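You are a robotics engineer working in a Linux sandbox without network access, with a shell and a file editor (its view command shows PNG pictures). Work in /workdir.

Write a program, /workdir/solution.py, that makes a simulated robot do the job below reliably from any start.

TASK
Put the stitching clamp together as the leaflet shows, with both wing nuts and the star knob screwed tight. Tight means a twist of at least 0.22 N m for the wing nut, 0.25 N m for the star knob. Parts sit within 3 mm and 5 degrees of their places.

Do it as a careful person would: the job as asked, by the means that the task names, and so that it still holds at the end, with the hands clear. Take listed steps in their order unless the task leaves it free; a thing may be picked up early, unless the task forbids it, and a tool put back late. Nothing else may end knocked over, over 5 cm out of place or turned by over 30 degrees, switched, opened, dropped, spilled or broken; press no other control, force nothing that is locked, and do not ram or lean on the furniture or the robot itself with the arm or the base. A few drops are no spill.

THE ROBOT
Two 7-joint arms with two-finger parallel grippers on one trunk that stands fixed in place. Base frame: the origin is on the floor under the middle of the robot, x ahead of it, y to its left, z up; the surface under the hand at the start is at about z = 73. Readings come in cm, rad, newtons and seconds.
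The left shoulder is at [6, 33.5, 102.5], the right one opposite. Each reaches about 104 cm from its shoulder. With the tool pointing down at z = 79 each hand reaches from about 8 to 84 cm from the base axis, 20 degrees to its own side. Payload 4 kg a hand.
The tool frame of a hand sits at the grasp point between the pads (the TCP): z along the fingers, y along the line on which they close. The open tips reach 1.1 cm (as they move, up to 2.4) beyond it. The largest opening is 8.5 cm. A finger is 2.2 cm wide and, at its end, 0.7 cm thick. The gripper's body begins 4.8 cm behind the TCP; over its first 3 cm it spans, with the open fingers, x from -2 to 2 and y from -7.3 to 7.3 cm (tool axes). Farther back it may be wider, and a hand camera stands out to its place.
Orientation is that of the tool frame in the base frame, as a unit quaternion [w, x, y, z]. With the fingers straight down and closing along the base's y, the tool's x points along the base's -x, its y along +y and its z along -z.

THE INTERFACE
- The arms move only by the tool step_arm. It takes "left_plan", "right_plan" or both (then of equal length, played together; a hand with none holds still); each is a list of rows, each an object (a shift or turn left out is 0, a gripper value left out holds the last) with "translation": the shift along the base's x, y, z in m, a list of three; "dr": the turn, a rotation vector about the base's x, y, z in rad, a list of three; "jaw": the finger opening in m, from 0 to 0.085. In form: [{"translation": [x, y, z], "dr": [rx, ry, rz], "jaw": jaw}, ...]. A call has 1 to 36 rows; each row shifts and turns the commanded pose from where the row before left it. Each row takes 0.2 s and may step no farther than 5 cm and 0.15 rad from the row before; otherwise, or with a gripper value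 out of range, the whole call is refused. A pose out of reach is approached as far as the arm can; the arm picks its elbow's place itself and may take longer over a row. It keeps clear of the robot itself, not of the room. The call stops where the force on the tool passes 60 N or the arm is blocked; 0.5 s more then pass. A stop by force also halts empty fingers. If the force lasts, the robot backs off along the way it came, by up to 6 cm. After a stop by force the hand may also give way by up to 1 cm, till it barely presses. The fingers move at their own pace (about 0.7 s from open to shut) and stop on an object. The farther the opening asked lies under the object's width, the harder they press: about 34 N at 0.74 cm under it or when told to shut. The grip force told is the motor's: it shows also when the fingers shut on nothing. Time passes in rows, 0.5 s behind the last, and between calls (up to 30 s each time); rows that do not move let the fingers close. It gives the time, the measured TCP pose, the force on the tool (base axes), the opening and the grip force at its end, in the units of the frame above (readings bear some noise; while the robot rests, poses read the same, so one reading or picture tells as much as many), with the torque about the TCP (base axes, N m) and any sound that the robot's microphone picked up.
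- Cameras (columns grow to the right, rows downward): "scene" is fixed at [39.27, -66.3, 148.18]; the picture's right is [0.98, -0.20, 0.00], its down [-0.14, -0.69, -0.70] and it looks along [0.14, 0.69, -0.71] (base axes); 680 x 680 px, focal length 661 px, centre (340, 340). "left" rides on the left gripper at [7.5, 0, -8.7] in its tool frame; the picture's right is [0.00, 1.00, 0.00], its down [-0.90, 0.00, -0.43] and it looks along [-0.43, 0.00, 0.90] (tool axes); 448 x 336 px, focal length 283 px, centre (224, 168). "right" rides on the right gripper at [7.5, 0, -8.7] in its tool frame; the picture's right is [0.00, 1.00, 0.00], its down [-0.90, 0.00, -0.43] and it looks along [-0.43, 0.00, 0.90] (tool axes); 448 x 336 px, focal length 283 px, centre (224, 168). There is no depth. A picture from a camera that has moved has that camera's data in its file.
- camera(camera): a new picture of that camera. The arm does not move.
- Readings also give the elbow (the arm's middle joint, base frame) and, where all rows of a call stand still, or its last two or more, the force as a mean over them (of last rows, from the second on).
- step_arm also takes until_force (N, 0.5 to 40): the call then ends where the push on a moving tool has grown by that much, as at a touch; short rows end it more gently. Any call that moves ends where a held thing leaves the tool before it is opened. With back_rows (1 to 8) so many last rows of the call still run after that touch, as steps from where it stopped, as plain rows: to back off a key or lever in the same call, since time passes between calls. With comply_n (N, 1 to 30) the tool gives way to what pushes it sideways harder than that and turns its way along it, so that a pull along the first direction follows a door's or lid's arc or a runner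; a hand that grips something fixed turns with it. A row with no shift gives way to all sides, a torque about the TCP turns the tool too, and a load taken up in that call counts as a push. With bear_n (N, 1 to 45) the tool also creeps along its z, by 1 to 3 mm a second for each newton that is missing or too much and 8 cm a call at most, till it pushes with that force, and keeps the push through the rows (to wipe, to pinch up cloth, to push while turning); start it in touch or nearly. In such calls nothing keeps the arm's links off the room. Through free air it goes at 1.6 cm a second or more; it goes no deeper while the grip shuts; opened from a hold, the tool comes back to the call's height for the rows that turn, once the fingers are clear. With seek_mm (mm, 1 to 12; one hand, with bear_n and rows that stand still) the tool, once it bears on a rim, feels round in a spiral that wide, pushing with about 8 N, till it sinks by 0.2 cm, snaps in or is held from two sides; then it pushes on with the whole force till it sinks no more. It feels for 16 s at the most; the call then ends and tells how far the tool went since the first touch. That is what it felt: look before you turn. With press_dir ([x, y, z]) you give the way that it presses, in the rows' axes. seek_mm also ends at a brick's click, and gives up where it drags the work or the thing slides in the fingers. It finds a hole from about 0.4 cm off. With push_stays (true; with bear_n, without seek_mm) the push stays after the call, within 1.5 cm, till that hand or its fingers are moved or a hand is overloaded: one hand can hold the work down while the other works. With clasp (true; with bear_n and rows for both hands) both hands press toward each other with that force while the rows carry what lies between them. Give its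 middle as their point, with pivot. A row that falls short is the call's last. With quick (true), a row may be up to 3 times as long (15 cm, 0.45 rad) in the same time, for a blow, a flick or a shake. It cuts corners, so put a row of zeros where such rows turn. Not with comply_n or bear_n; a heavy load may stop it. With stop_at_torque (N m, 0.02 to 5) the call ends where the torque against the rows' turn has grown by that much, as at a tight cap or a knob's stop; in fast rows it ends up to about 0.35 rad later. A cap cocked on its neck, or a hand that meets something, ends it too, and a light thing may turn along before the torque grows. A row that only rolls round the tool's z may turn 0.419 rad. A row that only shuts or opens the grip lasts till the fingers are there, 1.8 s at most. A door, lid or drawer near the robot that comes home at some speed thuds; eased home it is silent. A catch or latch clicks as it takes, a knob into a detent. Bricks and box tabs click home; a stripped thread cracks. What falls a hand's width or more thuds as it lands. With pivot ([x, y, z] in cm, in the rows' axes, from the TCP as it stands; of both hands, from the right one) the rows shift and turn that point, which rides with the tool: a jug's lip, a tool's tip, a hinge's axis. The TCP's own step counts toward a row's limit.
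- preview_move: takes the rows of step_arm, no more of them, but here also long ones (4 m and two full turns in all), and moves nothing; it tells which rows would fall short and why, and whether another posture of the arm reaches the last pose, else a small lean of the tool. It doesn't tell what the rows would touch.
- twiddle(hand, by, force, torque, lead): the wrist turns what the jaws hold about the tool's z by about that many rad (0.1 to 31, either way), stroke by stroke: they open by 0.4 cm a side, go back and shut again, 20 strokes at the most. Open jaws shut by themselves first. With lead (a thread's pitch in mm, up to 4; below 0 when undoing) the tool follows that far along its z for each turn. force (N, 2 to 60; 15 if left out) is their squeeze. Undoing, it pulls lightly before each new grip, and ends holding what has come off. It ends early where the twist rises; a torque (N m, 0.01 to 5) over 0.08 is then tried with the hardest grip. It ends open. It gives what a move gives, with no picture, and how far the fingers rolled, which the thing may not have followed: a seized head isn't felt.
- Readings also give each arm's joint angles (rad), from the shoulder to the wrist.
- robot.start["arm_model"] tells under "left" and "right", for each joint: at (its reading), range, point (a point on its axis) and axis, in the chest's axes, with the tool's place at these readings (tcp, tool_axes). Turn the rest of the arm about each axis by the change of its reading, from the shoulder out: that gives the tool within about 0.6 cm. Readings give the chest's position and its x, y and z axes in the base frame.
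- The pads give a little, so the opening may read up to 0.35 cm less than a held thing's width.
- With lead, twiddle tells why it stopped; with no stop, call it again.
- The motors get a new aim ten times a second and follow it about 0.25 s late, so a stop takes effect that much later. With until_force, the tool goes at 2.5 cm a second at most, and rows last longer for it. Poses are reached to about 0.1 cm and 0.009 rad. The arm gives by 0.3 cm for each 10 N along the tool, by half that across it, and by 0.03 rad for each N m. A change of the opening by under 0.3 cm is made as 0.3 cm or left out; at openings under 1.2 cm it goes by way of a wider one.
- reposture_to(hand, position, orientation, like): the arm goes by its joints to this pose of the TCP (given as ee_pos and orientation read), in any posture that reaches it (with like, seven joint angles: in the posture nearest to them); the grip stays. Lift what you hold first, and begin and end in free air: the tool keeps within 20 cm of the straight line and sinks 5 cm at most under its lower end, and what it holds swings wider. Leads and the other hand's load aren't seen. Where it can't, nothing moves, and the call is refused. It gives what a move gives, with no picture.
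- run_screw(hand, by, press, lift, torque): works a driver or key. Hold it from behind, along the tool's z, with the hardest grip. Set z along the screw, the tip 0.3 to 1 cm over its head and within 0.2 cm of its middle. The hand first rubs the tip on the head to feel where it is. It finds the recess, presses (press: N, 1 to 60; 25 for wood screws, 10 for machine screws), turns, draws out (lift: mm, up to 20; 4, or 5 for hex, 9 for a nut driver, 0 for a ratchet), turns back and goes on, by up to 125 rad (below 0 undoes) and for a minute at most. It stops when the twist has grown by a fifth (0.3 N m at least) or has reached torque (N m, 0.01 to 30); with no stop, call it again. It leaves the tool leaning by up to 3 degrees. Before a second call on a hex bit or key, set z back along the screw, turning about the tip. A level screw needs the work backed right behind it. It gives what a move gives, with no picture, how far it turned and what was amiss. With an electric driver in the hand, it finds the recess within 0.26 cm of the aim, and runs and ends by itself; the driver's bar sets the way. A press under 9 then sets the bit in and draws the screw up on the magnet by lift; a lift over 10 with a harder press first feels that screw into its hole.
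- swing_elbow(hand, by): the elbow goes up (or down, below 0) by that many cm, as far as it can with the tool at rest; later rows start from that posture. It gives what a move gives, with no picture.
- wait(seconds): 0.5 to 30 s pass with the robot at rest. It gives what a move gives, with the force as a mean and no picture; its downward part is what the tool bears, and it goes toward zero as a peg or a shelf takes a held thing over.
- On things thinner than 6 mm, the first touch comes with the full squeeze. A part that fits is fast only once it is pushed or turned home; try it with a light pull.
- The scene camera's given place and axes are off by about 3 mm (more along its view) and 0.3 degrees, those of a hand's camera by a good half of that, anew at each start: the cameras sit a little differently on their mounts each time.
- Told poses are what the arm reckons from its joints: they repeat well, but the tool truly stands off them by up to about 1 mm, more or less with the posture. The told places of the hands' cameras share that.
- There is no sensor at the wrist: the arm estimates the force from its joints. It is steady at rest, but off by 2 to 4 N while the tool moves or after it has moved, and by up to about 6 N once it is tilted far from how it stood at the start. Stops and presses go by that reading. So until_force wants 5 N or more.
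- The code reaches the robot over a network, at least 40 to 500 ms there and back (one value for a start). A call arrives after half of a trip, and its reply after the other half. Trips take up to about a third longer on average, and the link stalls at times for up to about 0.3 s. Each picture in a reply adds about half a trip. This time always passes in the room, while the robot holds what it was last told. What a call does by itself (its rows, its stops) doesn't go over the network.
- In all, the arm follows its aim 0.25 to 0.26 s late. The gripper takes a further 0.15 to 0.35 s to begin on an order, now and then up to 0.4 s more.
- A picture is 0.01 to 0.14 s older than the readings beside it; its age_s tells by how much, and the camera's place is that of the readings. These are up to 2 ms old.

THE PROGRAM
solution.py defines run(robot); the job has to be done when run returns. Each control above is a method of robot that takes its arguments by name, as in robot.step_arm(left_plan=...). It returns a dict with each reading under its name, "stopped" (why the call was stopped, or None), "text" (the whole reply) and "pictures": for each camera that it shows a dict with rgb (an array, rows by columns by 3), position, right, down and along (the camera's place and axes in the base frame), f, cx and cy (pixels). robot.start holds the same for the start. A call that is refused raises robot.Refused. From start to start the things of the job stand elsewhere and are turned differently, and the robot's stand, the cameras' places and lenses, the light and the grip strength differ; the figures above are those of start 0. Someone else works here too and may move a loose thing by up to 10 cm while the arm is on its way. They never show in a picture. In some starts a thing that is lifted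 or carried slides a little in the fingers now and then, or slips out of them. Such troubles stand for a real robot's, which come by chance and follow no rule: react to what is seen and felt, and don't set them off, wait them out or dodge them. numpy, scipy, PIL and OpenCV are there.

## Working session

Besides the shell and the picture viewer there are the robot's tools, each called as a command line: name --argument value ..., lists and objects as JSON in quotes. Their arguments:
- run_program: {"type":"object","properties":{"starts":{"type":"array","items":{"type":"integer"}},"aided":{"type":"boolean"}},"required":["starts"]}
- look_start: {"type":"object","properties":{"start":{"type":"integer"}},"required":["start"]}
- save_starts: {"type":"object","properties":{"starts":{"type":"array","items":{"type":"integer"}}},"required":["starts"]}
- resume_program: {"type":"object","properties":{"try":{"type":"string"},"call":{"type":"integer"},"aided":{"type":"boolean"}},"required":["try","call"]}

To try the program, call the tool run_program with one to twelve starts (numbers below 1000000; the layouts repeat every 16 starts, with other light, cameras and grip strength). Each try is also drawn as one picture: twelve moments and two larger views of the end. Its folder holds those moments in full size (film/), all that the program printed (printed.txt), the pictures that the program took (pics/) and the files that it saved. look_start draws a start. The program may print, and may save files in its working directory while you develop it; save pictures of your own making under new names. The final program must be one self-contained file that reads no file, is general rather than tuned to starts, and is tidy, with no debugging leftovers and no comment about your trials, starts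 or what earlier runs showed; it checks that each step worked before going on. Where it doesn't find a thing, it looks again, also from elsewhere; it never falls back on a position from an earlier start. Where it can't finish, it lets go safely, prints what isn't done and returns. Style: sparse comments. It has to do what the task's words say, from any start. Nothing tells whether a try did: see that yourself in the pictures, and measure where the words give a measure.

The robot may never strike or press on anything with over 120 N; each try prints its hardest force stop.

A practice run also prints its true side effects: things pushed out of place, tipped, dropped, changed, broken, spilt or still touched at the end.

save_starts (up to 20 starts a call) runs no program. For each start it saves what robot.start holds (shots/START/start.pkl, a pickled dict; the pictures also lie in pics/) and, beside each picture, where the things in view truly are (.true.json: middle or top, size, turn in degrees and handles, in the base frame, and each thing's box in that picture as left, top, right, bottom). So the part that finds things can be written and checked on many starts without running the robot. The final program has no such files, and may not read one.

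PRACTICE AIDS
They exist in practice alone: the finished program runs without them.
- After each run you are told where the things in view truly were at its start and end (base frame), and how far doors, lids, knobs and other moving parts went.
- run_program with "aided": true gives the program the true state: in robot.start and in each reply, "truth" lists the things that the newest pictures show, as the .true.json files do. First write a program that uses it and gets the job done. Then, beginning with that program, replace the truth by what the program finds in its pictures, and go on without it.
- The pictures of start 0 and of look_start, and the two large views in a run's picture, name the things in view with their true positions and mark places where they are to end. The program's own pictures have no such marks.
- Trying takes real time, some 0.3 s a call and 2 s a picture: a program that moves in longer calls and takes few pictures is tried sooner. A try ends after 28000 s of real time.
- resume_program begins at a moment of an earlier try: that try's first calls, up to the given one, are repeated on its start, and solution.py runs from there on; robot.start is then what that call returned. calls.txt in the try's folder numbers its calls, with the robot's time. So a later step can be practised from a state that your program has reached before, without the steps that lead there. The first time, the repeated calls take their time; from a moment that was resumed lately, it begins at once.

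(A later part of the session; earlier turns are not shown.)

```bash
cd /workdir/dev; cat src/f_hand.py src/g_plan.py
```

```text
# ---------------------------------------------------------------- the hands

UPPER_ARM, FOREARM, WRIST = 42.0, 31.5, 30.95
STILL = (np.zeros(3), np.zeros(3))
Posture = namedtuple("Posture", "lean yaw middle span bend")


def oriented(lean, yaw):
    return turn(lean) @ turn(Z * yaw) @ DOWN


def steps_between(poses):
    return [(b[:3, 3] - a[:3, 3], turn_of(b[:3, :3] @ a[:3, :3].T)) for a, b in zip(poses, poses[1:])]


def plan_from(rows):
    return [{"translation": [float(v) / 100 for v in shift], "dr": [float(v) for v in spin],
             **{"jaw": float(np.clip(cm, 0, WIDEST)) / 100 for cm in opening}} for shift, spin, *opening in rows]


class Hand:
    def __init__(self, robot, name):
        self.robot, self.name, self.side = robot, name, 1 if name == "left" else -1
        self.read(robot.start)
        self.aim, self.parked, self.load, self.idle_torques = self.tool, False, None, []
        picture = robot.start["pictures"][name]
        self.camera_offset = told_camera(picture)[:3, 3] - (self.tool @ MOUNT)[:3, 3]
        self.calibrate(picture)
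        self.shoulder = np.array(robot.start["arm_model"][name]["point"][1]) + robot.start["chest position"]

    def read(self, reply):
        w, x, y, z = reply[self.name + "_orientation"]
        self.tool = pose(reply[self.name + "_ee_pos"], Rotation.from_quat([x, y, z, w]).as_matrix())
        self.opening, self.torque = reply[self.name + "_width"], reply[self.name + "_wrist_torque"][2]
        self.roll, self.stopped = -self.side * reply[self.name + "_joint angles"][6], reply["stopped"]
        self.reply = reply  #DEV

    def calibrate(self, picture):
        """Finds how the camera sits on its mount from where it shows the open fingers."""
        spread = [0.15, 0.15, 0.2] + [0.003] * 3
        self.mount = inverse(fit(OPEN_FINGERS, np.eye(4), [View(picture, MOUNT)], spread, (12, 9, 6, 4, 2.5, 1.5))[0]) @ MOUNT

    def look(self):
        self.last = self.robot.camera(camera=self.name)  #DEV
        picture = self.last["pictures"][self.name]  #DEV
        #FINAL picture = self.robot.camera(camera=self.name)["pictures"][self.name]
        tool = shifted(told_camera(picture), -self.camera_offset) @ inverse(MOUNT)
        boxes = gripper_boxes(self.opening)[:9] + [-0.1, 0.1, -0.05, 0.05, 0, 0.05]
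        view = View(picture, tool @ self.mount, [carry(tool, box_corners(*b)) for b in boxes])
        view.tool, view.hand = tool, self
        keep(view, self)  #DEV
        return view

    def posture(self, T):
        """The tool's lean and yaw; with the elbow up, the yaw in mid-range of the last joint, the reach and the wrist's bend."""
        axis = T[:3, 2]
        lean = unit(np.array([axis[1], -axis[0], 0])) * math.atan2(norm(axis[:2]), -axis[2])
        out = T[:3, 3] - WRIST * axis - self.shoulder
        span, along, outward, upright = norm(out), unit(out), unit(out * [1, 1, 0]), turn(-lean)
        share = np.clip((FOREARM ** 2 + span ** 2 - UPPER_ARM ** 2) / (2 * span * FOREARM), -1, 1)
        forearm = share * along - math.sqrt(1 - share ** 2) * unit(Z - along * along[2])
        ahead = upright @ forearm
        ahead += outward * max(0, 0.4 - ahead @ outward)
        middle = math.atan2(ahead[1], ahead[0]) + self.side * PI
        yaw = middle + wrapped(yaw_of(upright @ T[:3, :3] @ DOWN) - middle)
        return Posture(lean, yaw, middle, span, math.acos(np.clip(forearm @ axis, -1, 1)))

    def upright_at(self, point, roll):
        return pose(point, oriented(np.zeros(3), self.posture(pose(point, DOWN)).middle + roll))

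    def strain(self, T):
        """A cost that grows toward the ends of the arm's reach."""
        lean, yaw, middle, span, bend = self.posture(T)
        roll = abs(yaw - middle)
        if not 25.3 < span < 72 or roll > 2.65 or bend > 1.9 or norm(lean) > 1.06 or T[0, 3] - WRIST * T[0, 2] < 13:
            return NEVER
        return 0.01 * span + 0.4 * max(span - 68, 28 - span, 0) + 2 * max(roll - 2.1, 0) + 3 * max(bend - 1.65, 0)

    def path(self, goals, pace=4.5):
        """Poses a row apart along straight lines, keeping the last joint in its range; a long roll comes first."""
        poses, start = [self.aim], self.posture(self.aim)
        yaw0 = start.middle + self.roll + wrapped(start.yaw - start.middle - self.roll)
        for goal in goals:
            end, here = self.posture(goal), poses[-1][:3, 3]
            shift, yaw1 = goal[:3, 3] - here, yaw0 + wrapped(end.yaw - yaw0)
            if abs(yaw1 - end.middle) > 2.75 and (norm(shift[:2]) > 3 or abs(yaw1 - yaw0) > 0.1):
                yaw1 = end.yaw
            if abs(yaw1 - yaw0) > 0.3:
                bound = max(abs(yaw0 - start.middle), abs(yaw1 - end.middle))
                rolled = np.clip(yaw1, start.middle - bound, start.middle + bound)
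                yaws = np.linspace(yaw0, rolled, 1 + math.ceil(abs(rolled - yaw0) / 0.41))
                poses, yaw0 = poses + [pose(here, oriented(start.lean, yaw)) for yaw in yaws[1:]], rolled
            count = math.ceil(max(norm(shift) / pace, (norm(end.lean - start.lean) + abs(yaw1 - yaw0)) / 0.13) - 1e-6)
            poses += [pose(here + shift * t, oriented(start.lean + (end.lean - start.lean) * t, yaw0 + (yaw1 - yaw0) * t))
                      for t in np.linspace(0, 1, count + 1)[1:]]
            start, yaw0 = end, yaw1
        return poses

    def reaches(self, *goals):
        poses = self.path(goals)
        rows = steps_between([*poses[:-1:math.ceil(len(poses) / 35)], poses[-1]]) or [STILL]
        try:
            reply = self.robot.preview_move(**{self.name + "_plan": plan_from(rows)})
        except self.robot.Refused:
            return False
        log("    preview", self.name, reply["text"][:150])  #DEV
        return "fall short" not in reply["text"]

    def play(self, rows, **options):
        """Plays rows of (shift, turn[, opening]). True if all of them ran through."""
        self.parked = False
        for first in range(0, len(rows), 36):
            for shift, spin, *_ in rows[first:first + 36]:
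                self.aim = pose(self.aim[:3, 3] + shift, turn(spin) @ self.aim[:3, :3])
            self.read(self.robot.step_arm(**{self.name + "_plan": plan_from(rows[first:first + 36])}, **options))
            log_move(self, rows[first:first + 36], options)  #DEV
            miss = inverse(self.aim) @ self.tool
            cut_short = self.stopped or norm(miss[:3, 3]) > 0.45 or norm(turn_of(miss[:3, :3])) > 0.04
            if cut_short:
                self.aim = self.tool
            if self.load and (self.opening < self.load.width - 0.5 or "left the tool" in (self.stopped or "")):
                name, self.load = self.load.part.name, None
                raise Trouble(f"the {name} slipped out of the fingers")
            if cut_short:
                return False
        return True

    def move(self, *goals, pace=4.5, opening=None, **options):
        rows = steps_between(self.path(goals, pace)) + [STILL]
        if opening is not None:
            rows[0] = (*rows[0], opening)
        return self.play(rows, **options)

    def go(self, *goals, **how):
        if not self.move(*goals, **how):
            raise Trouble(f"the {self.name} arm didn't get through")

    def shift(self, by, **how):
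        return self.move(shifted(self.aim, by), **how)

    def home_in(self, goal, point=(0, 0, 0)):
        """Goes to the goal and takes out what the joints' friction leaves over at the given point of the tool."""
        self.go(goal)
        for _ in range(2):
            miss = carry(goal, point) - carry(self.tool, point)
            if norm(miss[:2]) < 0.06 and abs(turn_of(goal[:3, :3] @ self.tool[:3, :3].T)[2]) < 0.004:
                break
            better = goal @ inverse(self.tool) @ self.aim
            self.go(shifted(better, Z * 0.6), better)

    def grip(self, opening):
        return self.play([(*STILL, opening), STILL])

    def settle_elbow(self):
        x, y, z, w = (float(v) for v in Rotation.from_matrix(self.aim[:3, :3]).as_quat())
        like = [-0.7, 0.1, 0.0, 2.0, 0.0, 1.1, -self.side * self.roll]
        try:
            self.read(self.robot.reposture_to(hand=self.name, position=self.aim[:3, 3].tolist(), orientation=[w, x, y, z], like=like))
            log_move(self, [], "reposture")  #DEV
            self.aim = self.tool
        except self.robot.Refused:
            pass


# ---------------------------------------------------------------- room to move, and ways to grasp

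class Relief:
    """The heights of all that stands on the table, widened by each of a few margins."""

    MARGINS, COSTS, ORIGIN = (0.25, 0.5, 1.2, 2.2), (NEVER, 3, 1, 0.3, 0), np.array([0, -90])

    def __init__(self, bodies):
        top = np.full((720, 480), BOARD_TOP - BOARD_THICKNESS, np.float32)
        for corners in bodies:
            (i0, j0), (i1, j1) = self.cells(np.array([corners.min(0), corners.max(0)]))
            xy = np.dstack(np.meshgrid(np.arange(i0, i1 + 1), np.arange(j0, j1 + 1))) * CELL + self.ORIGIN
            planes = half_spaces(corners)
            up = planes[:, 2] > -1e-4
            z = -(xy @ planes[:, :2].T + planes[:, 3]) / np.where(up, np.maximum(planes[:, 2], 1e-4), planes[:, 2])
            high, low = z[..., up].min(-1), z[..., ~up].max(-1)
            top[j0:j1 + 1, i0:i1 + 1] = np.maximum(top[j0:j1 + 1, i0:i1 + 1], np.where(high >= low, high, 0))
        self.maps = [cv2.dilate(top, disc(margin)) for margin in self.MARGINS]

    def cells(self, points):
        return np.clip(np.rint((points[:, :2] - self.ORIGIN) / CELL).astype(int), 0, (479, 719))

    def heights(self, points, level=0):
        i, j = self.cells(points).T
        return self.maps[level][j, i]

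    def gap(self, T, cloud, level=0):
        """How far the cloud stays above things, beyond the margin of that level."""
        points = carry(T, cloud[:, :3])
        return float((points[:, 2] - self.heights(points, level) - self.MARGINS[level] * cloud[:, 3]).min())

    def tightness(self, T, cloud):
        return self.COSTS[next((level for level in range(4) if self.gap(T, cloud, level) < 0), 4)]

    def room(self, ground):
        """For each cell, how far the ground at this height goes on to all sides."""
        return cv2.distanceTransform(np.uint8(np.abs(self.maps[0] - ground) < 0.3), cv2.DIST_L2, 5) * CELL

    def open_places(self):
        room = self.room(BOARD_TOP)
        y, x = np.indices(room.shape) * CELL + self.ORIGIN[::-1, None, None]
        score = (np.minimum(room, 7) + 3 - 0.06 * np.hypot(x - 47, y)) * (room > 2.5)
        return [np.array(at) * CELL + self.ORIGIN for best, at in peaks(score, 7, 7) if best > 0]


def cloud_of(part, T=np.eye(4)):
    points = carry(T, np.vstack([part.shape.points, part.shape.hull]))
    return np.column_stack([points, np.ones(len(points))])


Grasp = namedtuple("Grasp", "T grip pitch opening cost grounded", defaults=(False,))
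Load = namedtuple("Load", "part held width")


@dataclass(eq=False)
class Thing:
    part: Part
    T: np.ndarray
    relays: int = 0
    doubt: np.ndarray = None

    def middle(self):
        return carry(self.T, self.part.shape.middle)


@functools.lru_cache(None)
def grasps_of(part):
    """Poses of the tool in the part's frame, closing level and pitched about the pads' middle."""
    grasps = []
    for grip, play, yaw in itertools.product(part.grips, (2.0, 1.0), np.arange(0, 2 * PI - 0.01, min(part.period, PI) or PI / 6)):
        for pitch in grip.pitches:
            pad_middle = turn(Z * yaw * (not part.period)) @ (grip.along, 0, grip.tips + abs(math.cos(pitch)) + abs(math.sin(pitch)))
            T = pose(pad_middle, turn(Z * (grip.yaw + yaw)) @ turn(Y * pitch) @ DOWN) @ pose(Z * (1 - finger_reach(grip.width)))
            grasps.append(Grasp(T, grip, pitch, round(grip.width + play, 1), grip.cost + 0.8 * (2 - play)))
    return grasps


def settled(grasp):
    """The tool's pose on the part once the fingers have turned it square."""
    return flat_pose(0, 0, 0, -grasp.grip.skew) @ grasp.T


def levelled(part, T):
    """A round part's pose, turned about its axis so that its y is level."""
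    if part.period:
        return T
    return T @ flat_pose(0, 0, 0, math.atan2(T[2, 1], T[2, 0]) if tilt_of(T) > 0.1 else -yaw_of(T))


class Planner:
    """Weighs ways to take up one part and to put it on its seat or down elsewhere."""

    SCREW_START = 4.0

    def __init__(self, hands, part, relief, seat):
        self.hands, self.part, self.relief, self.seat, self.known = hands, part, relief, seat, {}

    def cost_at(self, hand, T, opening):
        key = (hand.name, opening, (T.round(2) + 0.0).tobytes())
            cost = hand.strain(T)
            self.known[key] = cost if cost == NEVER else cost + self.relief.tightness(T, gripper_cloud(opening))

    def take(self, hand, grasp, T):
        """The cost of taking the part from T, and the grasp, raised off the ground if need be."""
        tool, grip = T @ grasp.T, grasp.grip
        if tool[2, 2] > -0.48 or abs(tool[2, 1]) > 0.5:
            return NEVER, grasp
        lift = max(0, *(0.04 - self.relief.gap(tool, gripper_cloud(opening, 2) * [1, 1, 1, 0])
                        for opening in (grasp.opening, grip.width)))
        if lift > grip.spare:
            return NEVER, grasp
        tool = shifted(tool, Z * lift)
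        cost = self.cost_at(hand, tool, grasp.opening) + 0.3 * self.cost_at(hand, tool @ pose(-6 * Z), grasp.opening)
        return cost + grasp.cost + lift + 2 * abs(tool[2, 1]), grasp._replace(T=inverse(T) @ tool, grounded=lift > 0 >= grip.tips)

    def takes(self, T):
        poses = [T, T @ pose(Z * 2 * self.part.shape.middle[2], turn(Y * PI))][:1 + (not self.part.period and tilt_of(T) > 1.2)]
        found = [(*self.take(hand, grasp, T), hand, T) for T in poses for hand in self.hands for grasp in grasps_of(self.part)]
        return sorted((one for one in found if one[0] < NEVER), key=lambda one: one[0])

    def ease(self, thing):
        return min([NEVER] + [cost for cost, *_ in self.takes(thing.T)])

    def mount(self, hand, grasp):
        """The cost of seating the part with this grasp, and the best of the seat's equal turns."""
        part, best = self.part, (NEVER, 0)
        if abs(grasp.pitch) > (0 if part.threaded else 1) or grasp.grip.cost >= 2:
            return best
        free = part.threaded or not part.period
        for yaw in np.arange(0, 2 * PI - 0.01, PI / 6 if free else part.period):
            tool = shifted(self.seat @ flat_pose(0, 0, 0, yaw) @ settled(grasp), Z * 0.45)
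            others = [turned(tool, self.seat[:3, 3], -Z * a) for a in (1, 2, 3, self.SCREW_START)] if part.threaded else []
            cost = max(self.cost_at(hand, T, grasp.opening) for T in (tool, shifted(tool, Z * 6), *others))
            cost += 2 * abs(grasp.pitch) + 0.4 * abs(tool[:3, 0] @ self.seat[:3, 1]) * free
            if part.threaded and cost < NEVER:
                posture = hand.posture(tool)
                cost += NEVER if posture.yaw - posture.middle < self.SCREW_START - 2.65 else 0
            best = min(best, (cost, yaw))
        return best

    def direct_ways(self, T):
        """Ways straight to the seat: (cost, hand, the part's pose, grasp, turn of the seat)."""
        if tilt_of(T) > 0.1 and self.part is not SPRING:
            return []
        ways = []
        for cost, grasp, hand, start in self.takes(T):
            more, yaw = self.mount(hand, grasp)
            ways.append((cost + more, hand, start, grasp, yaw))
        return sorted((way for way in ways if way[0] < NEVER), key=lambda way: way[0])

    def set_downs(self, hand, grasp, lean):
        """Ways to stand the part on the board with the tool at this lean: (cost, the part's pose)."""
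        shape, grasp = self.part.shape, grasp._replace(T=settled(grasp))
        R = turn(Y * lean) @ DOWN @ grasp.T[:3, :3].T
        foot = pose(-(R @ shape.middle) * [1, 1, 0] - Z * (shape.hull @ R[2]).min(), R)
        outline = cloud_of(self.part)[::5] * [1, 1, 1, 0]
        for place, yaw in itertools.product(self.relief.open_places, np.arange(12) * PI / 6):
            T = flat_pose(*place, BOARD_TOP, yaw) @ foot
            cost = self.take(hand, grasp, T)[0]
            if cost < NEVER:
                yield cost + self.relief.tightness(shifted(T, Z * 0.1), outline), T

    def relay_ways(self, thing):
        """Ways to put the part down where it can be taken to its seat, or at least be stood up: (cost, hand, pose, grasp, new pose)."""
        def tipping(tilt):
            if tilt < (0.52 if self.part is NUT else 0.27):
                return 16 * tilt
            return 15 + 8 * (tilt if thing.relays else abs(tilt - tilt_of(thing.T)))

        def onward(T):
            options = mountable if tilt_of(T) < 0.52 else righting
            T = flat_pose(*T[:3, 3], yaw_of(T)) if options is mountable else T
            key = (T.round(1) + 0.0).tobytes()
                self.known[key] = min([40] + [cost + self.take(hand, grasp, T)[0] for cost, hand, grasp in options])

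        plain = [(hand, grasp) for hand in self.hands for grasp in grasps_of(self.part) if grasp.opening > grasp.grip.width + 1.5]
        mountable = sorted(((self.mount(*one)[0], *one) for one in plain), key=lambda one: one[0])[:16]
        righting = [(3 * abs(grasp.pitch), hand, grasp) for hand, grasp in plain if 0.5 < abs(grasp.pitch) < 1.3 and not grasp.grip.skew]
        takes = sorted(self.takes(thing.T), key=lambda one: one[0] + tipping(max(abs(one[1].pitch) - 0.75, 0)))
        ways = []
        for cost, grasp, hand, start in takes[:10]:
            leans = {float(np.clip(grasp.pitch, -most, most)) for most in (1.0, 0.75, 0.5)}
            if abs(grasp.pitch) > 1:
                leans.add(float(np.clip(grasp.pitch - math.copysign(tilt_of(start), grasp.pitch), -1, 1)))
            downs = [(more + tipping(tilt_of(T)) + 0.5 * abs(lean) + onward(T), T)
                     for lean in leans for more, T in self.set_downs(hand, grasp, lean)]
            ways += [(cost + more, hand, start, grasp, T) for more, T in sorted(downs, key=lambda one: one[0])[:2]]
        return sorted((way for way in ways if way[0] < NEVER), key=lambda way: way[0])

    def slides(self, thing, low):
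        """Shifts that take the part into the open and at most graze the low bodies: (cost, shift)."""
        points, slides = carry(thing.T, self.part.shape.points[::3]), []
        foot = points[:, 2].min()
        on_table = foot < BOARD_TOP - 0.7
        ground = BOARD_TOP - BOARD_THICKNESS * on_table
        room = self.relief.room(ground) - norm(np.ptp(points[:, :2], axis=0)) / 2.8
        for direction in at_height(circle(1, 36), 0):
            shifts = np.arange(25 if direction[0] > -0.1 or not on_table else 1)[:, None] * direction
            blocked = np.array([np.mean(low.heights(points + shift) > foot + 0.3) for shift in shifts])
            grazed = np.maximum.accumulate(blocked - np.minimum.accumulate(blocked))
            i, j = self.relief.cells(thing.middle() + shifts).T
            costs = 0.15 * np.arange(len(shifts)) + 10 * (blocked + 2 * grazed) - np.minimum(room[j, i], 4)
            costs -= 3 * abs(direction @ thing.T[:3, 2])
            slides += [(cost, shift) for cost, shift in zip(costs[3:], shifts[3:][grazed[3:] < 0.15])]
        lying = raised_to(flat_pose(*thing.T[:2, 3], 0, yaw_of(thing.T)), ground - self.part.shape.hull[:, 2].min())
        return [(cost + min(self.ease(Thing(self.part, shifted(lying, shift))), 10), shift)
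                for cost, shift in sorted(slides, key=lambda one: one[0])[:36:3]]

    def touches(self, points, surface):
        """Ways to set the shut fingertips down on the surface at one of the points: (cost, hand, the tool's pose)."""
        edges = [(0, 0)] + [(sign * pitch, sign * x) for sign in (-1, 1) for pitch, x in ((0, 0.9), (0.25, 1.1), (0.5, 1.1))]
        found = []
        for point, (pitch, x), yaw in itertools.product(points, edges, np.arange(12) * PI / 6):
            T = pose(point, turn(Z * yaw) @ turn(Y * pitch) @ DOWN) @ pose((x, 0, -finger_reach(0)))
            T = shifted(T, -Z * surface.gap(T, gripper_cloud(0, 2) * [1, 1, 1, 0]))
            cost = 0.3 * norm(point - points[0]) + abs(pitch) + 0.3 * abs(x) + 2 * (T[2, 3] - BOARD_TOP)
            found += [(cost + self.cost_at(hand, T, 0), hand, T) for hand in self.hands]
        return sorted((one for one in found if one[0] < NEVER), key=lambda one: one[0])[:20]

    def drags(self, thing, low, ground):
        """Ways to slide the part with shut fingers, from behind or by pressing on it: (cost, hand, the tool's pose, shift)."""
        shape, middle, ways = self.part.shape, thing.middle(), []
        surface = Relief(shape.at(thing.T) + [corners + Z * 0.04 for corners in ground])
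        offsets = box_corners(-0.3, 0.3, -0.3, 0.3, 0, 0)[::2] * np.ptp(shape.hull, axis=0)
        on_top = self.touches([middle, *carry(thing.T, shape.middle + offsets)], surface)
        for more, shift in self.slides(thing, low):
            back = -unit(shift)
            behind = middle + back * (((carry(thing.T, shape.hull) - middle) @ back).max() + 1.3)
            for cost, hand, T in on_top + (self.touches([behind], surface) if self.part is not WASHER else []):
                part_way = shift * min(1, 9 / norm(shift))
                cost += max(self.cost_at(hand, shifted(T, part_way * t), 0) for t in (0.25, 0.5, 0.75, 1))
                ways.append((cost + more, hand, T, part_way))
        return sorted((way for way in ways if way[0] < NEVER), key=lambda way: way[0])
```

```bash
cd /workdir/dev; cat src/h_room.py src/dev_log.py inject.py p2.py which.py e10.py lib.py
```

```text
# ---------------------------------------------------------------- knowing the table and moving over it

class Workplace:
    """Where the board, the leaflet, the clamp and the loose parts are."""

    def __init__(self, robot):
        self.hands = [Hand(robot, name) for name in ("left", "right")]
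        self.board = find_board([View(p, told_camera(p)) for p in robot.start["pictures"].values()])[0]
        self.leaflet, self.base, self.holder = None, None, None
        self.things, self.fitted, self.clamp = [], [], BOLTED_JAW

    def clamp_with(self, *more):
        fitted, shape = [*self.fitted, *more], Shape(BOLTED_JAW.shape.step).add(BOLTED_JAW.shape, np.eye(4))
        for part, T in fitted:
            shape.add(part.shape, T, 0.3)
        faces = [part.face._replace(height=T[2, 3] + part.shape.hull[:, 2].max()) for part, T in fitted if part.face]
        return replace(BOLTED_JAW, shape=shape.done(), bears=tuple(faces))

    def add_to_clamp(self, part, seat):
        self.fitted.append((part, seat))
        self.things = [t for t in self.things if norm(t.T[:3, 3] - (self.base @ seat)[:3, 3]) > 2]
        self.clamp = self.clamp_with()

    def due(self):
        """The step that is under way, as a list."""
        return STEPS[len(self.fitted):][:1] if self.base is not None else []

    def bodies(self, without=None):
        bodies = [body for t in self.things if t is not without for body in t.part.shape.at(t.T)]
        if self.leaflet is not None:
            bodies += [self.leaflet, *BOARD.at(self.board), *(carry(self.board, corners) for corners in FIXTURES)]
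        if self.base is not None:
            bodies += self.clamp.shape.at(self.base)
        if self.holder:
            bodies += [carry(self.holder.tool, box_corners(*box)) for box in gripper_boxes(self.holder.opening)]
        return bodies

    def blockers(self, point, without=None):
        return [half_spaces(body) for body in self.bodies(without)
                if body[:, 2].max() > point[2] - 0.6 and norm(point - np.clip(point, body.min(0), body.max(0))) < 7]

    def travel(self, hand, goal, opening=None):
        """Up, across and down, no higher than need be."""
        unchecked = [body for part, seat in self.due() if not hand.load
                     for z in (0, entry_height(part, seat)) for body in part.shape.at(self.base @ seat @ pose(Z * z))]
        relief, start = Relief(self.bodies() + unchecked), hand.aim
        cloud = gripper_cloud(min(math.ceil(max(hand.opening, opening or 0)), WIDEST)) * [1, 1, 1, 0] + [0, 0, 0, 1]
        if hand.load:
            cloud = np.vstack([cloud, cloud_of(hand.load.part, hand.load.held)])

        def clear(T):
            return (24.8 < hand.posture(T).span < 72.8 and relief.gap(T, cloud, 2) > 0
                    and carry(T, cloud[:, :3])[:, 2].min() > BOARD_TOP + 4)

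        homeward = pose(hand.shoulder + 42 * unit((start[:3, 3] - hand.shoulder) * [1, 1, 0]) - 8 * Z, start[:3, :3])
        for via, rise in itertools.product(((), (homeward,)), (0, 1.5, 3, 5, 7, 10, 14, 19, 25)):
            height = min(start[2, 3], goal[2, 3]) + rise
            stops = [raised_to(T, height) for T in (start, *via, goal)]
            if all(clear(T) for T in hand.path(stops, 2.0) if T[2, 3] > height - 0.01):
                return hand.go(*stops, goal, opening=opening)
        raise Trouble(f"the {hand.name} arm has no clear way")

    def park(self, hand):
        if not hand.parked:
            self.travel(hand, hand.upright_at((28, 52 * hand.side, 98), -1.5 * hand.side), WIDEST)
            hand.settle_elbow()
            hand.parked = True

    def use(self, hand):
        for other in self.hands:
            if other is not hand and other is not self.holder:
                self.park(other)

    def viewpoints(self, hand, point, height, relief, blockers):
        outward = unit((point - hand.shoulder) * [1, 1, 0])
        for (out, up), roll in itertools.product(((0, 0), (-4, 0), (4, 0), (-8, 0), (0, 5), (8, 5), (-13, 2)), np.arange(-6, 7) * 0.4):
            T = hand.upright_at(point + outward * out + Z * (height + up), roll)
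            camera = T @ hand.mount
            x, y, z = carry(inverse(camera), point)
            if abs(x) < 0.5 * z and -0.42 * z < y < 0.25 * z and not hidden_by(blockers, point[None], camera[:3, 3])[0]:
                cost = hand.strain(T) + relief.tightness(T, gripper_cloud(WIDEST)) + 0.1 * (abs(out) + up) + 0.4 * hand.parked
                if cost < NEVER:
                    yield cost + 0.05 * abs(roll - hand.roll), roll, T, camera[:3, 3]

    def look_round(self, point, blockers, height=10.5, count=3, hands=None):
        """Close views of a point from several sides."""
        relief, plans = Relief(self.bodies()), []
        for hand in hands or self.hands:
            options, chosen, total = list(self.viewpoints(hand, point, height, relief, blockers)), [], 0
            while options and len(chosen) < count:
                costs = [cost - 0.35 * min([11] + [norm(eye - c[3]) for c in chosen]) for cost, _, _, eye in options]
                total += min(costs)
                chosen.append(options[int(np.argmin(costs))])
            if chosen:
                plans.append((total, hand, sorted(chosen, key=lambda c: c[1], reverse=hand.roll > 0)))
        for _, hand, chosen in sorted(plans, key=lambda plan: plan[0]):
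            self.use(hand)
            views = [self.look_from(hand, T) for _, _, T, _ in chosen]
            if any(views):
                return [view for view in views if view]
        raise Trouble("no camera can be brought near")

    def look_from(self, hand, T):
        with contextlib.suppress(Trouble):
            self.travel(hand, T, WIDEST)
            return hand.look()
        log("  no look")  #DEV

    def overview(self, ahead):
        """Pictures of the whole board with the cameras looking straight down."""
        views = []
        self.use(None)
        x, y = (46, 0) if self.board is None else self.board[:2, 3]
        for hand in self.hands:
            self.use(hand)
            R = oriented(X * -hand.side * 0.4445, hand.side * PI / 2)
            for forward, out, z in ((-3, 35, 104), (4, 21, 104), (-3, 7, 104), (-3, 18, 118)):
                T = pose(np.array([x + forward + ahead, y + hand.side * out, z]) - R @ MOUNT[:3, 3], R)
                if hand.strain(T) < NEVER and Relief(self.bodies()).gap(T, gripper_cloud(WIDEST), 3) > 0:
                    views.append(self.look_from(hand, T))
        return [view for view in views if view]

    def missing(self):
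        """The parts that are neither on the clamp nor known on the table."""
        needed = [part for part, _ in STEPS[len(self.fitted):]]
        return [part for part in dict.fromkeys(needed) if needed.count(part) > sum(t.part is part for t in self.things)]

    def survey(self, ahead):
        """Finds the board, the clamp and the parts that show plainly; gives the spots where others may lie."""
        views = self.overview(ahead)
        board, share = find_board(views) if views else (None, 0)
        if share < 0.4:
            raise Trouble("the board isn't found")
        covers = [] if self.leaflet is None else [self.leaflet]
        clamps = [self.clamp] + [self.clamp_with(step) for step in self.due() if step[0] is DRILLED_JAW]
        base, clamp = max(((find_large(c, views, board, covers), c) for c in clamps), key=lambda one: one[0].share)
        log("SURVEY board", P(board), round(share, 2), "base", base.T is not None and P(base.T), round(base.share, 2))  #DEV
        if base.share < 0.5:
            raise Trouble("the bolted jaw isn't found")
        due = STEPS[len(self.fitted)][0]
        earlier = [t for t in self.things if t.part is not due]
        self.board, self.base, self.things = board, flat_pose(*base.T[:2, 3], BOARD_TOP, yaw_of(base.T)), []
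        for part in (DRILLED_JAW, SPACER, SHIM, PAD):
            if part in self.missing():
                found = find_large(part, views, board, covers + clamp.shape.at(base.T))
                for above in (1.8, 3.2, 5.0, 8.0):
                    if found.share < 0.62 and clamp is self.clamp and part is due:
                        found = max(found, find_large(part, views, board, covers, above), key=lambda s: s.share)
                log("  ", part.name, found.T is not None and P(found.T), round(found.share, 2))  #DEV
                if found.share > 0.5:
                    self.things.append(Thing(part, found.T))
                    covers += part.shape.at(found.T)
        if self.leaflet is None:
            self.leaflet = find_leaflet(views, board, covers + clamp.shape.at(base.T) + BOARD.at(board))
            log("   leaflet", carry(inverse(board), self.leaflet)[[0, 4], :2].round(1).tolist())  #DEV
        fine, dark = self.spots(views, covers + [self.leaflet], clamp)
        places = {part: dark if part is KNOB else fine for part in self.missing() if not part.face}
        found = [(recognise(part, views, place, board), part) for part in places for place in places[part]]
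        self.add_things([Thing(part, s.T) for s, part in sorted(found, key=lambda one: -one[0].evidence) if s.share > 0.66] + earlier)
        return fine, dark

    def spots(self, views, covers, clamp):
        """The finely drawn and the dark spots round the clamp and on it."""
        bodies = clamp.shape.at(self.base)
        wide = [np.ptp(piece[:, 1]) > 4 for piece in clamp.shape.pieces]
        stands = [carry(self.board, corners) for corners in FIXTURES[:5]]
        xs, ys = np.arange(-55, 55, CELL), np.arange(-20, 32, CELL)
        fine, dark = spots(views, self.board, xs, ys, (0, -BOARD_THICKNESS), covers + bodies + stands)
        if self.fitted:
            xs, ys = np.arange(-17, 17, CELL), np.arange(-2, 2.1, CELL)
            grid = carry(self.base, [(x, y, 0) for y in ys for x in xs])
            tops = Relief(itertools.compress(bodies, wide)).heights(grid).reshape(len(ys), -1) - BOARD_TOP
            more = spots(views, self.base, xs, ys, (tops,), covers + [b for b, w in zip(bodies, wide) if not w])
            fine, dark = fine + more[0][:3], dark[:2] + more[1][:1]
        return fine, dark

    def add_things(self, things):
        for thing in things:
            if thing.part in self.missing() and not self.taken(thing.middle(), 2.2):
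                self.things.append(thing)
                log("  ", thing.part.name, P(thing.T))  #DEV

    def taken(self, place, apart):
        return any(norm(t.middle() - place - Z * 0.7) < apart for t in self.things if not t.part.face)

    def search(self, fine, dark, near):
        """Looks closely at the spots for the small parts that are still missing, first round the given place."""
        posts, doubtful = [carry(self.board, corners.mean(0)) for corners in FIXTURES], []
        for kinds, places in (((KNOB,), dark[:3]), ((SPRING, WASHER, NUT), fine)):
            tried = []
            for place in sorted(places, key=lambda p: near is not None and norm((p - near)[:2]) > 14):
                parts = [part for part in kinds if part in self.missing()]
                known = self.taken(place, 3) or any(norm(place - other) < 2.2 for other in posts + tried)
                if parts and not known and len(tried) < 7:
                    tried.append(place)
                    with contextlib.suppress(Trouble):
                        doubtful.append(self.examine(place, parts))
                        self.add_things([thing for share, thing in doubtful[-1:] if share > 0.62])
        self.add_things([thing for share, thing in sorted(doubtful, key=lambda one: -one[0]) if share > 0.46])

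    def examine(self, place, parts):
        """The likeliest of the parts at a place, and how well it fits."""
        how = {"span": 1.8, "blockers": self.blockers(place + 0.5 * Z)}
        views = self.look_round(place + 0.5 * Z, how["blockers"])
        found = [(recognise(part, views, place, self.board, **how), part) for part in parts]
        if max(one.share for one, _ in found) < 0.66:
            found = [(identify(part, views, [pose(place)], self.board, **how), part) for part in parts]
        log("   examine", place.round(1), [(p.name, f.T is not None and P(f.T), round(f.share, 2), round(f.evidence, 1)) for f, p in found])  #DEV
        best, part = max(found, key=lambda one: one[0].share + 0.01 * one[0].evidence - 0.1 * (one[1] is WASHER))
        return best.share - 0.1 * (part is WASHER), Thing(part, best.T)

    def inspect(self, thing):
        """Finds a loose part's exact pose from close by; gives the views."""
        part, middle = thing.part, thing.middle()
        blockers = self.blockers(middle, thing)
        views = self.look_round(middle, blockers, 10 + 0.2 * np.ptp(part.shape.hull[:, 0]))
        found = sighting(part, fit(part.shape, thing.T, views, freedom(part, thing.T), blockers=blockers)[0], views, blockers)
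        log("  inspect", part.name, P(found.T), round(found.share, 2))  #DEV
        if found.share < 0.68:
            foot = pose([*middle[:2], carry(thing.T, part.shape.hull)[:, 2].min()], thing.T[:3, :3])
            feet = [foot] if thing.doubt is None else [shifted(foot, thing.doubt * k) for k in (-1, 0, 1)]
            found = max(found, identify(part, views, feet, self.board, span=2.0, blockers=blockers), key=lambda s: s.share)
            log("  identify", part.name, P(found.T), round(found.share, 2))  #DEV
        if found.share < 0.45:
            raise Trouble(f"the {part.name} isn't where it was")
        thing.T, thing.doubt = levelled(part, found.T), None
        return views

    def refit_base(self, views, *others, blockers=()):
        """Finds the clamp's exact pose, as it is known or with one of the other shapes; gives the pose as seen."""
        def best(guesses):
            spread = (0.3, 0.3, 0.2, 0.002, 0.002, 0.02)
            fits = [best_fit(clamp.shape, guesses, views, spread, blockers=blockers) for clamp in (self.clamp, *others)]
            return max(fits, key=lambda result: result[1])

        base, share = best([self.base])
        if share < 0.62:
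            nudges = itertools.product((-1, 0, 1), (-0.7, 0, 0.7), (0,), (-0.04, 0, 0.04))
            base, share = best([self.base @ flat_pose(*nudge) for nudge in nudges])
        log("  base", P(base), round(share, 2))  #DEV
        if share < 0.5:
            raise Trouble("the bolted jaw isn't where it was")
        self.base = flat_pose(*base[:2, 3], (base[2, 3] + BOARD_TOP) / 2, yaw_of(base))
        return base


import pickle, time, traceback
np.set_printoptions(precision=3, suppress=True, linewidth=220, legacy="1.25")
LOG = open("log.txt", "w")
KEPT = []
T0 = time.time()
def log(*a):
    print(*a, file=LOG, flush=True)
def P(T):
    return f"[{T[0,3]:.2f} {T[1,3]:.2f} {T[2,3]:.2f} y{math.degrees(yaw_of(T)):.1f} t{math.degrees(tilt_of(T)):.1f}]"
def log_move(h, rows, options):
    r = h.reply; n = h.name; p = h.posture(h.tool)
    extra = {k: v for k, v in r.items() if not k.startswith(("left", "right", "chest", "stopped")) and k not in ("text", "pictures", "truth", "clock", "stopped")}
    log(f"      {r['clock']:.1f} {n[0]} n{len(rows)} {h.tool[:3,3].round(2)} e{(h.tool[:3,3]-h.aim[:3,3]).round(2)} roll {h.roll:.2f}/{p.yaw-p.middle:.2f} q6 {r[n+'_joint angles'][5]:.2f}/{p.bend:.2f} ez{r[n+'_elbow'][2]:.0f} w{h.opening} {r[n+'_finger_force']} F{np.round(r[n+'_force'],1)} Tz{h.torque}", options or "", (h.stopped or "")[:200 if "left the" in (h.stopped or "") else 75], extra or "")
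def keep(view, h=None):
    d = dict(rgb=view.rgb, f=view.f, hand=h.name if h else None, camera=view.camera, tool=getattr(view, "tool", None), opening=h.opening if h else None, held=h.load.held if h.load else None, part=h.load.part.name if h.load else None)
    view.number = len(KEPT); KEPT.append(0)
    with open("views.pkl", "ab") as f:
        pickle.dump(d, f)
    log(f"      view {view.number}")
TRUE={'drilled clamp jaw':'drilled jaw','jaw pad':'jaw pad','spacer block':'spacer','leather shim':'shim','clamp spring':'spring','clamp washer':'washer','wing nut':'wing nut','star knob':'star knob'}
def log_truth(h, believed, T, share):
    part = h.load.part; mid = carry(believed, part.shape.middle)
    c = [np.array(t["centre"]) for t in h.last.get("truth", []) if TRUE.get(t["name"]) == part.name and "centre" in t]
    c = min(c, key=lambda p: norm(p - mid), default=None)
    log("  inhand", part.name, "fit", ((carry(T, part.shape.middle) - mid) @ h.tool[:3, :3]).round(2), round(share, 2), "true", c is not None and ((c - mid) @ h.tool[:3, :3]).round(2))
DEV = {}
def begin(job):
    n = which(job.hands[0].robot); drops = set(DROPS.get(n, ())); rng = np.random.default_rng(n + SEED)
    log("START", n, drops)
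    plain = Hand.play
    def play(self, rows, **options):
        k = len(job.fitted)
        if self.load and k in drops and len(rows) > 7 and not options:
            drops.remove(k)
            moving = [i for i, r in enumerate(rows) if norm(r[0][:2]) > 0.5] or [1]
            i = int(rng.choice(moving[len(moving) // 3:]))
            rows = list(rows[:i + 5]) + [STILL] * 8
            rows[i] = (*rows[i][:2], self.opening + 1.0)
            rows[i + 4] = (*rows[i + 4][:2], 0)
            log("  INJECT", self.load.part.name, i)
        return plain(self, rows, **options)
    Hand.play = play
DEV["begin"] = begin
SEED = 0
DROPS = {0: (0,3,6,9), 7: (1,4,5,10), 9: (2,3,7,8), 11: (0,1,5,9), 14: (2,4,6,10), 4: (0,1,2,4), 1: (3,5,8,10)}
STARTS = {0: [40.9, 21.1, 109.7], 1: [43.9, 13.7, 109.4], 2: [51.6, 17.2, 101.9], 3: [47.6, 26.1, 106.5], 4: [48.9, 23.9, 104.0], 5: [45.0, 9.5, 107.8], 6: [52.0, 35.0, 101.1], 7: [41.4, 19.9, 107.6], 8: [51.1, 18.5, 102.0], 9: [37.5, 3.0, 101.8], 10: [50.3, 20.7, 101.8], 11: [37.5, 2.5, 105.6], 12: [51.6, 16.8, 103.4], 13: [51.4, 35.9, 104.2], 14: [52.6, 30.0, 104.2], 15: [48.2, 24.9, 106.2]}
def which(robot):
    return min(STARTS, key=lambda n: norm(np.subtract(STARTS[n], robot.start["left_ee_pos"])))

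def run(robot):
    job = Job(robot)
    job.survey(0)
    w = [t for t in job.things if t.part is WASHER][0]
    seat = job.base @ STEPS[5][1]
    job.relay(w, Planner(job.hands, WASHER, Relief(job.bodies(w)), seat), job.inspect(w))
    views = job.inspect(w); h = views[0].hand
    def attempt(pitch, back, off, start):
        relief = Relief(job.bodies(w))
        def goal_for(yaw):
            T = pose(w.T[:3,3], turn(Z*yaw) @ turn(Y*pitch) @ DOWN)
            s = -math.copysign(1, T[2,0])
            goal = T @ pose(-np.array([s*(1.1-off) if pitch else 0, 0, 2.36]))
            low = carry(goal, gripper_cloud(start, 2)[:, :3])[:,2].min()
            goal = shifted(goal, Z*(BOARD_TOP+0.3-low))
            at = carry(goal, [s*(1.1-off) if pitch else 0, 0, 2.36])
            return shifted(goal, (w.T[:3,3]-at)*[1,1,0])
        yaw = min(np.arange(24)*PI/12, key=lambda a: h.strain(goal_for(a)) + relief.tightness(goal_for(a), gripper_cloud(4)) + 0.3*abs(h.posture(goal_for(a)).yaw-h.posture(goal_for(a)).middle))
        job.travel(h, shifted(goal_for(yaw), Z*3), 5.0)
        v = h.look(); guesses=[shifted(w.T,(x,y,0)) for x in (-.5,0,.5) for y in (-.5,0,.5)]
        w.T, share = best_fit(WASHER.shape, guesses, [v], LEVEL)
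        if share < 0.5: job.inspect(w); job.travel(h, shifted(goal_for(yaw), Z*3), 5.0)
        goal = goal_for(yaw)
        h.move(goal, opening=start); h.play([STILL]*2)
        h.shift(-Z*0.9, pace=0.07, until_force=5); z0=h.tool[2,3]
        if back: h.shift(Z*back)
        z1=h.tool[2,3]
        h.grip(0); z=h.tool[2,3]; wd=h.opening; h.look()
        h.shift(Z*1.5, pace=0.5); v=h.look()
        ok = h.opening > 1.5
        log("RESULT", f"pitch {pitch} back {back} off {off} start {start} touch {z0-goal[2,3]+0.3:.2f} up {z1-z0:.2f} rise {z-z1:.2f} w {wd} {h.opening}", "OK" if ok else "no", v.number)
        if ok: h.shift(-Z*1.35, pace=0.5)
        h.grip(3.6); h.shift(Z*3)
    variants = [(0,b,0,s) for b in (0,0.08) for s in (2.75,3.2)] + [(p,b,o,3.0) for p in (0.12,0.25,0.5) for b in (0,0.08) for o in (0.05,0.3,0.6)]
    for v in variants:
        try: attempt(*v)
        except Trouble as t: log("TROUBLE", v, t)
    log("END real", time.time()-T0)
"""offline helpers"""
import glob,pickle,sys,types
for _f in sorted(glob.glob('/workdir/dev/src/[a-z]_*.py')): exec(compile(open(_f).read(),_f,'exec'))
sys.path.insert(0,'/workdir/dev')
from util import grid
np.set_printoptions(precision=3,suppress=True,linewidth=200)
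PARTS={p.name:p for p in (BOLTED_JAW,DRILLED_JAW,PAD,SPACER,SHIM,SPRING,WASHER,NUT,KNOB)}
SHAPES={k:p.shape for k,p in PARTS.items()}
def log(*a): print(*a)
def keep(*v): pass
def P(T):
    return f"[{T[0,3]:.2f} {T[1,3]:.2f} {T[2,3]:.2f} y{math.degrees(yaw_of(T)):.1f} t{math.degrees(tilt_of(T)):.1f}]"
def load_raw(run):
    out=[]
    with open(glob.glob(f'/workdir/runs/{run}*/views.pkl')[0],'rb') as f:
        while True:
            try: out.append(pickle.load(f))
            except EOFError: break
    return out
def as_view(d):
    H,W=d['rgb'].shape[:2]
    v=View(dict(rgb=d['rgb'],f=d['f'],cx=W/2,cy=H/2),d['camera'],[carry(d['tool'],box_corners(*b)) for b in gripper_boxes(d['opening'])[:9]+[-0.1,0.1,-0.05,0.05,0,0.05]]); v.tool=d['tool']; v.opening=d['opening']; v.hand=d['hand']
    return v
def overlay(v,items,scale=3,box=None,gamma=0.75,blockers=()):
    im=cv2.resize((255*(v.rgb/255.)**gamma).astype('u1'),None,fx=scale,fy=scale,interpolation=cv2.INTER_CUBIC)
    allp=[]
    for k,(sh,T) in enumerate(items):
        sh=SHAPES[sh] if isinstance(sh,str) else sh
        uv=(v.outline(sh,T,blockers)[1]+.5)*scale-.5
        for u in uv:
            cv2.circle(im,(int(u[0]+.5),int(u[1]+.5)),0 if scale<3 else 1,[(255,0,0),(255,0,255),(0,255,255),(255,255,0)][k%4],-1)
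        allp.append(uv)
    if box:
        c=allp[0].mean(0) if len(allp[0]) else np.array(im.shape[1::-1])/2
        x=int(np.clip(c[0]-box/2,0,im.shape[1]-box)); y=int(np.clip(c[1]-box/2,0,im.shape[0]-box)); im=im[y:y+box,x:x+box]
    return im
TRUE={'bolted clamp jaw':'bolted jaw','drilled clamp jaw':'drilled jaw','jaw pad':'jaw pad','spacer block':'spacer','leather shim':'shim','clamp spring':'spring','clamp washer':'washer','wing nut':'wing nut','star knob':'star knob','stitching clamp work board':'board','stitching clamp leaflet':'leaflet'}
def survey_set(n):
    folder=glob.glob(f'/workdir/runs/0[01][09]_start{n}')[0]
    meta=pickle.load(open(folder+'/meta.pkl','rb'))
    V=[as_view(d) for d in load_raw(folder.split('/')[-1]+'/../'+folder.split('/')[-1][:-0 or None])] if False else []
    with open(folder+'/views.pkl','rb') as f:
        while True:
            try: V.append(as_view(pickle.load(f)))
            except EOFError: break
    things={}
    for t in meta['things']: things.setdefault(TRUE[t['name']],[]).append(t)
    return V,meta['tags'],things,meta
DEV = {}
```

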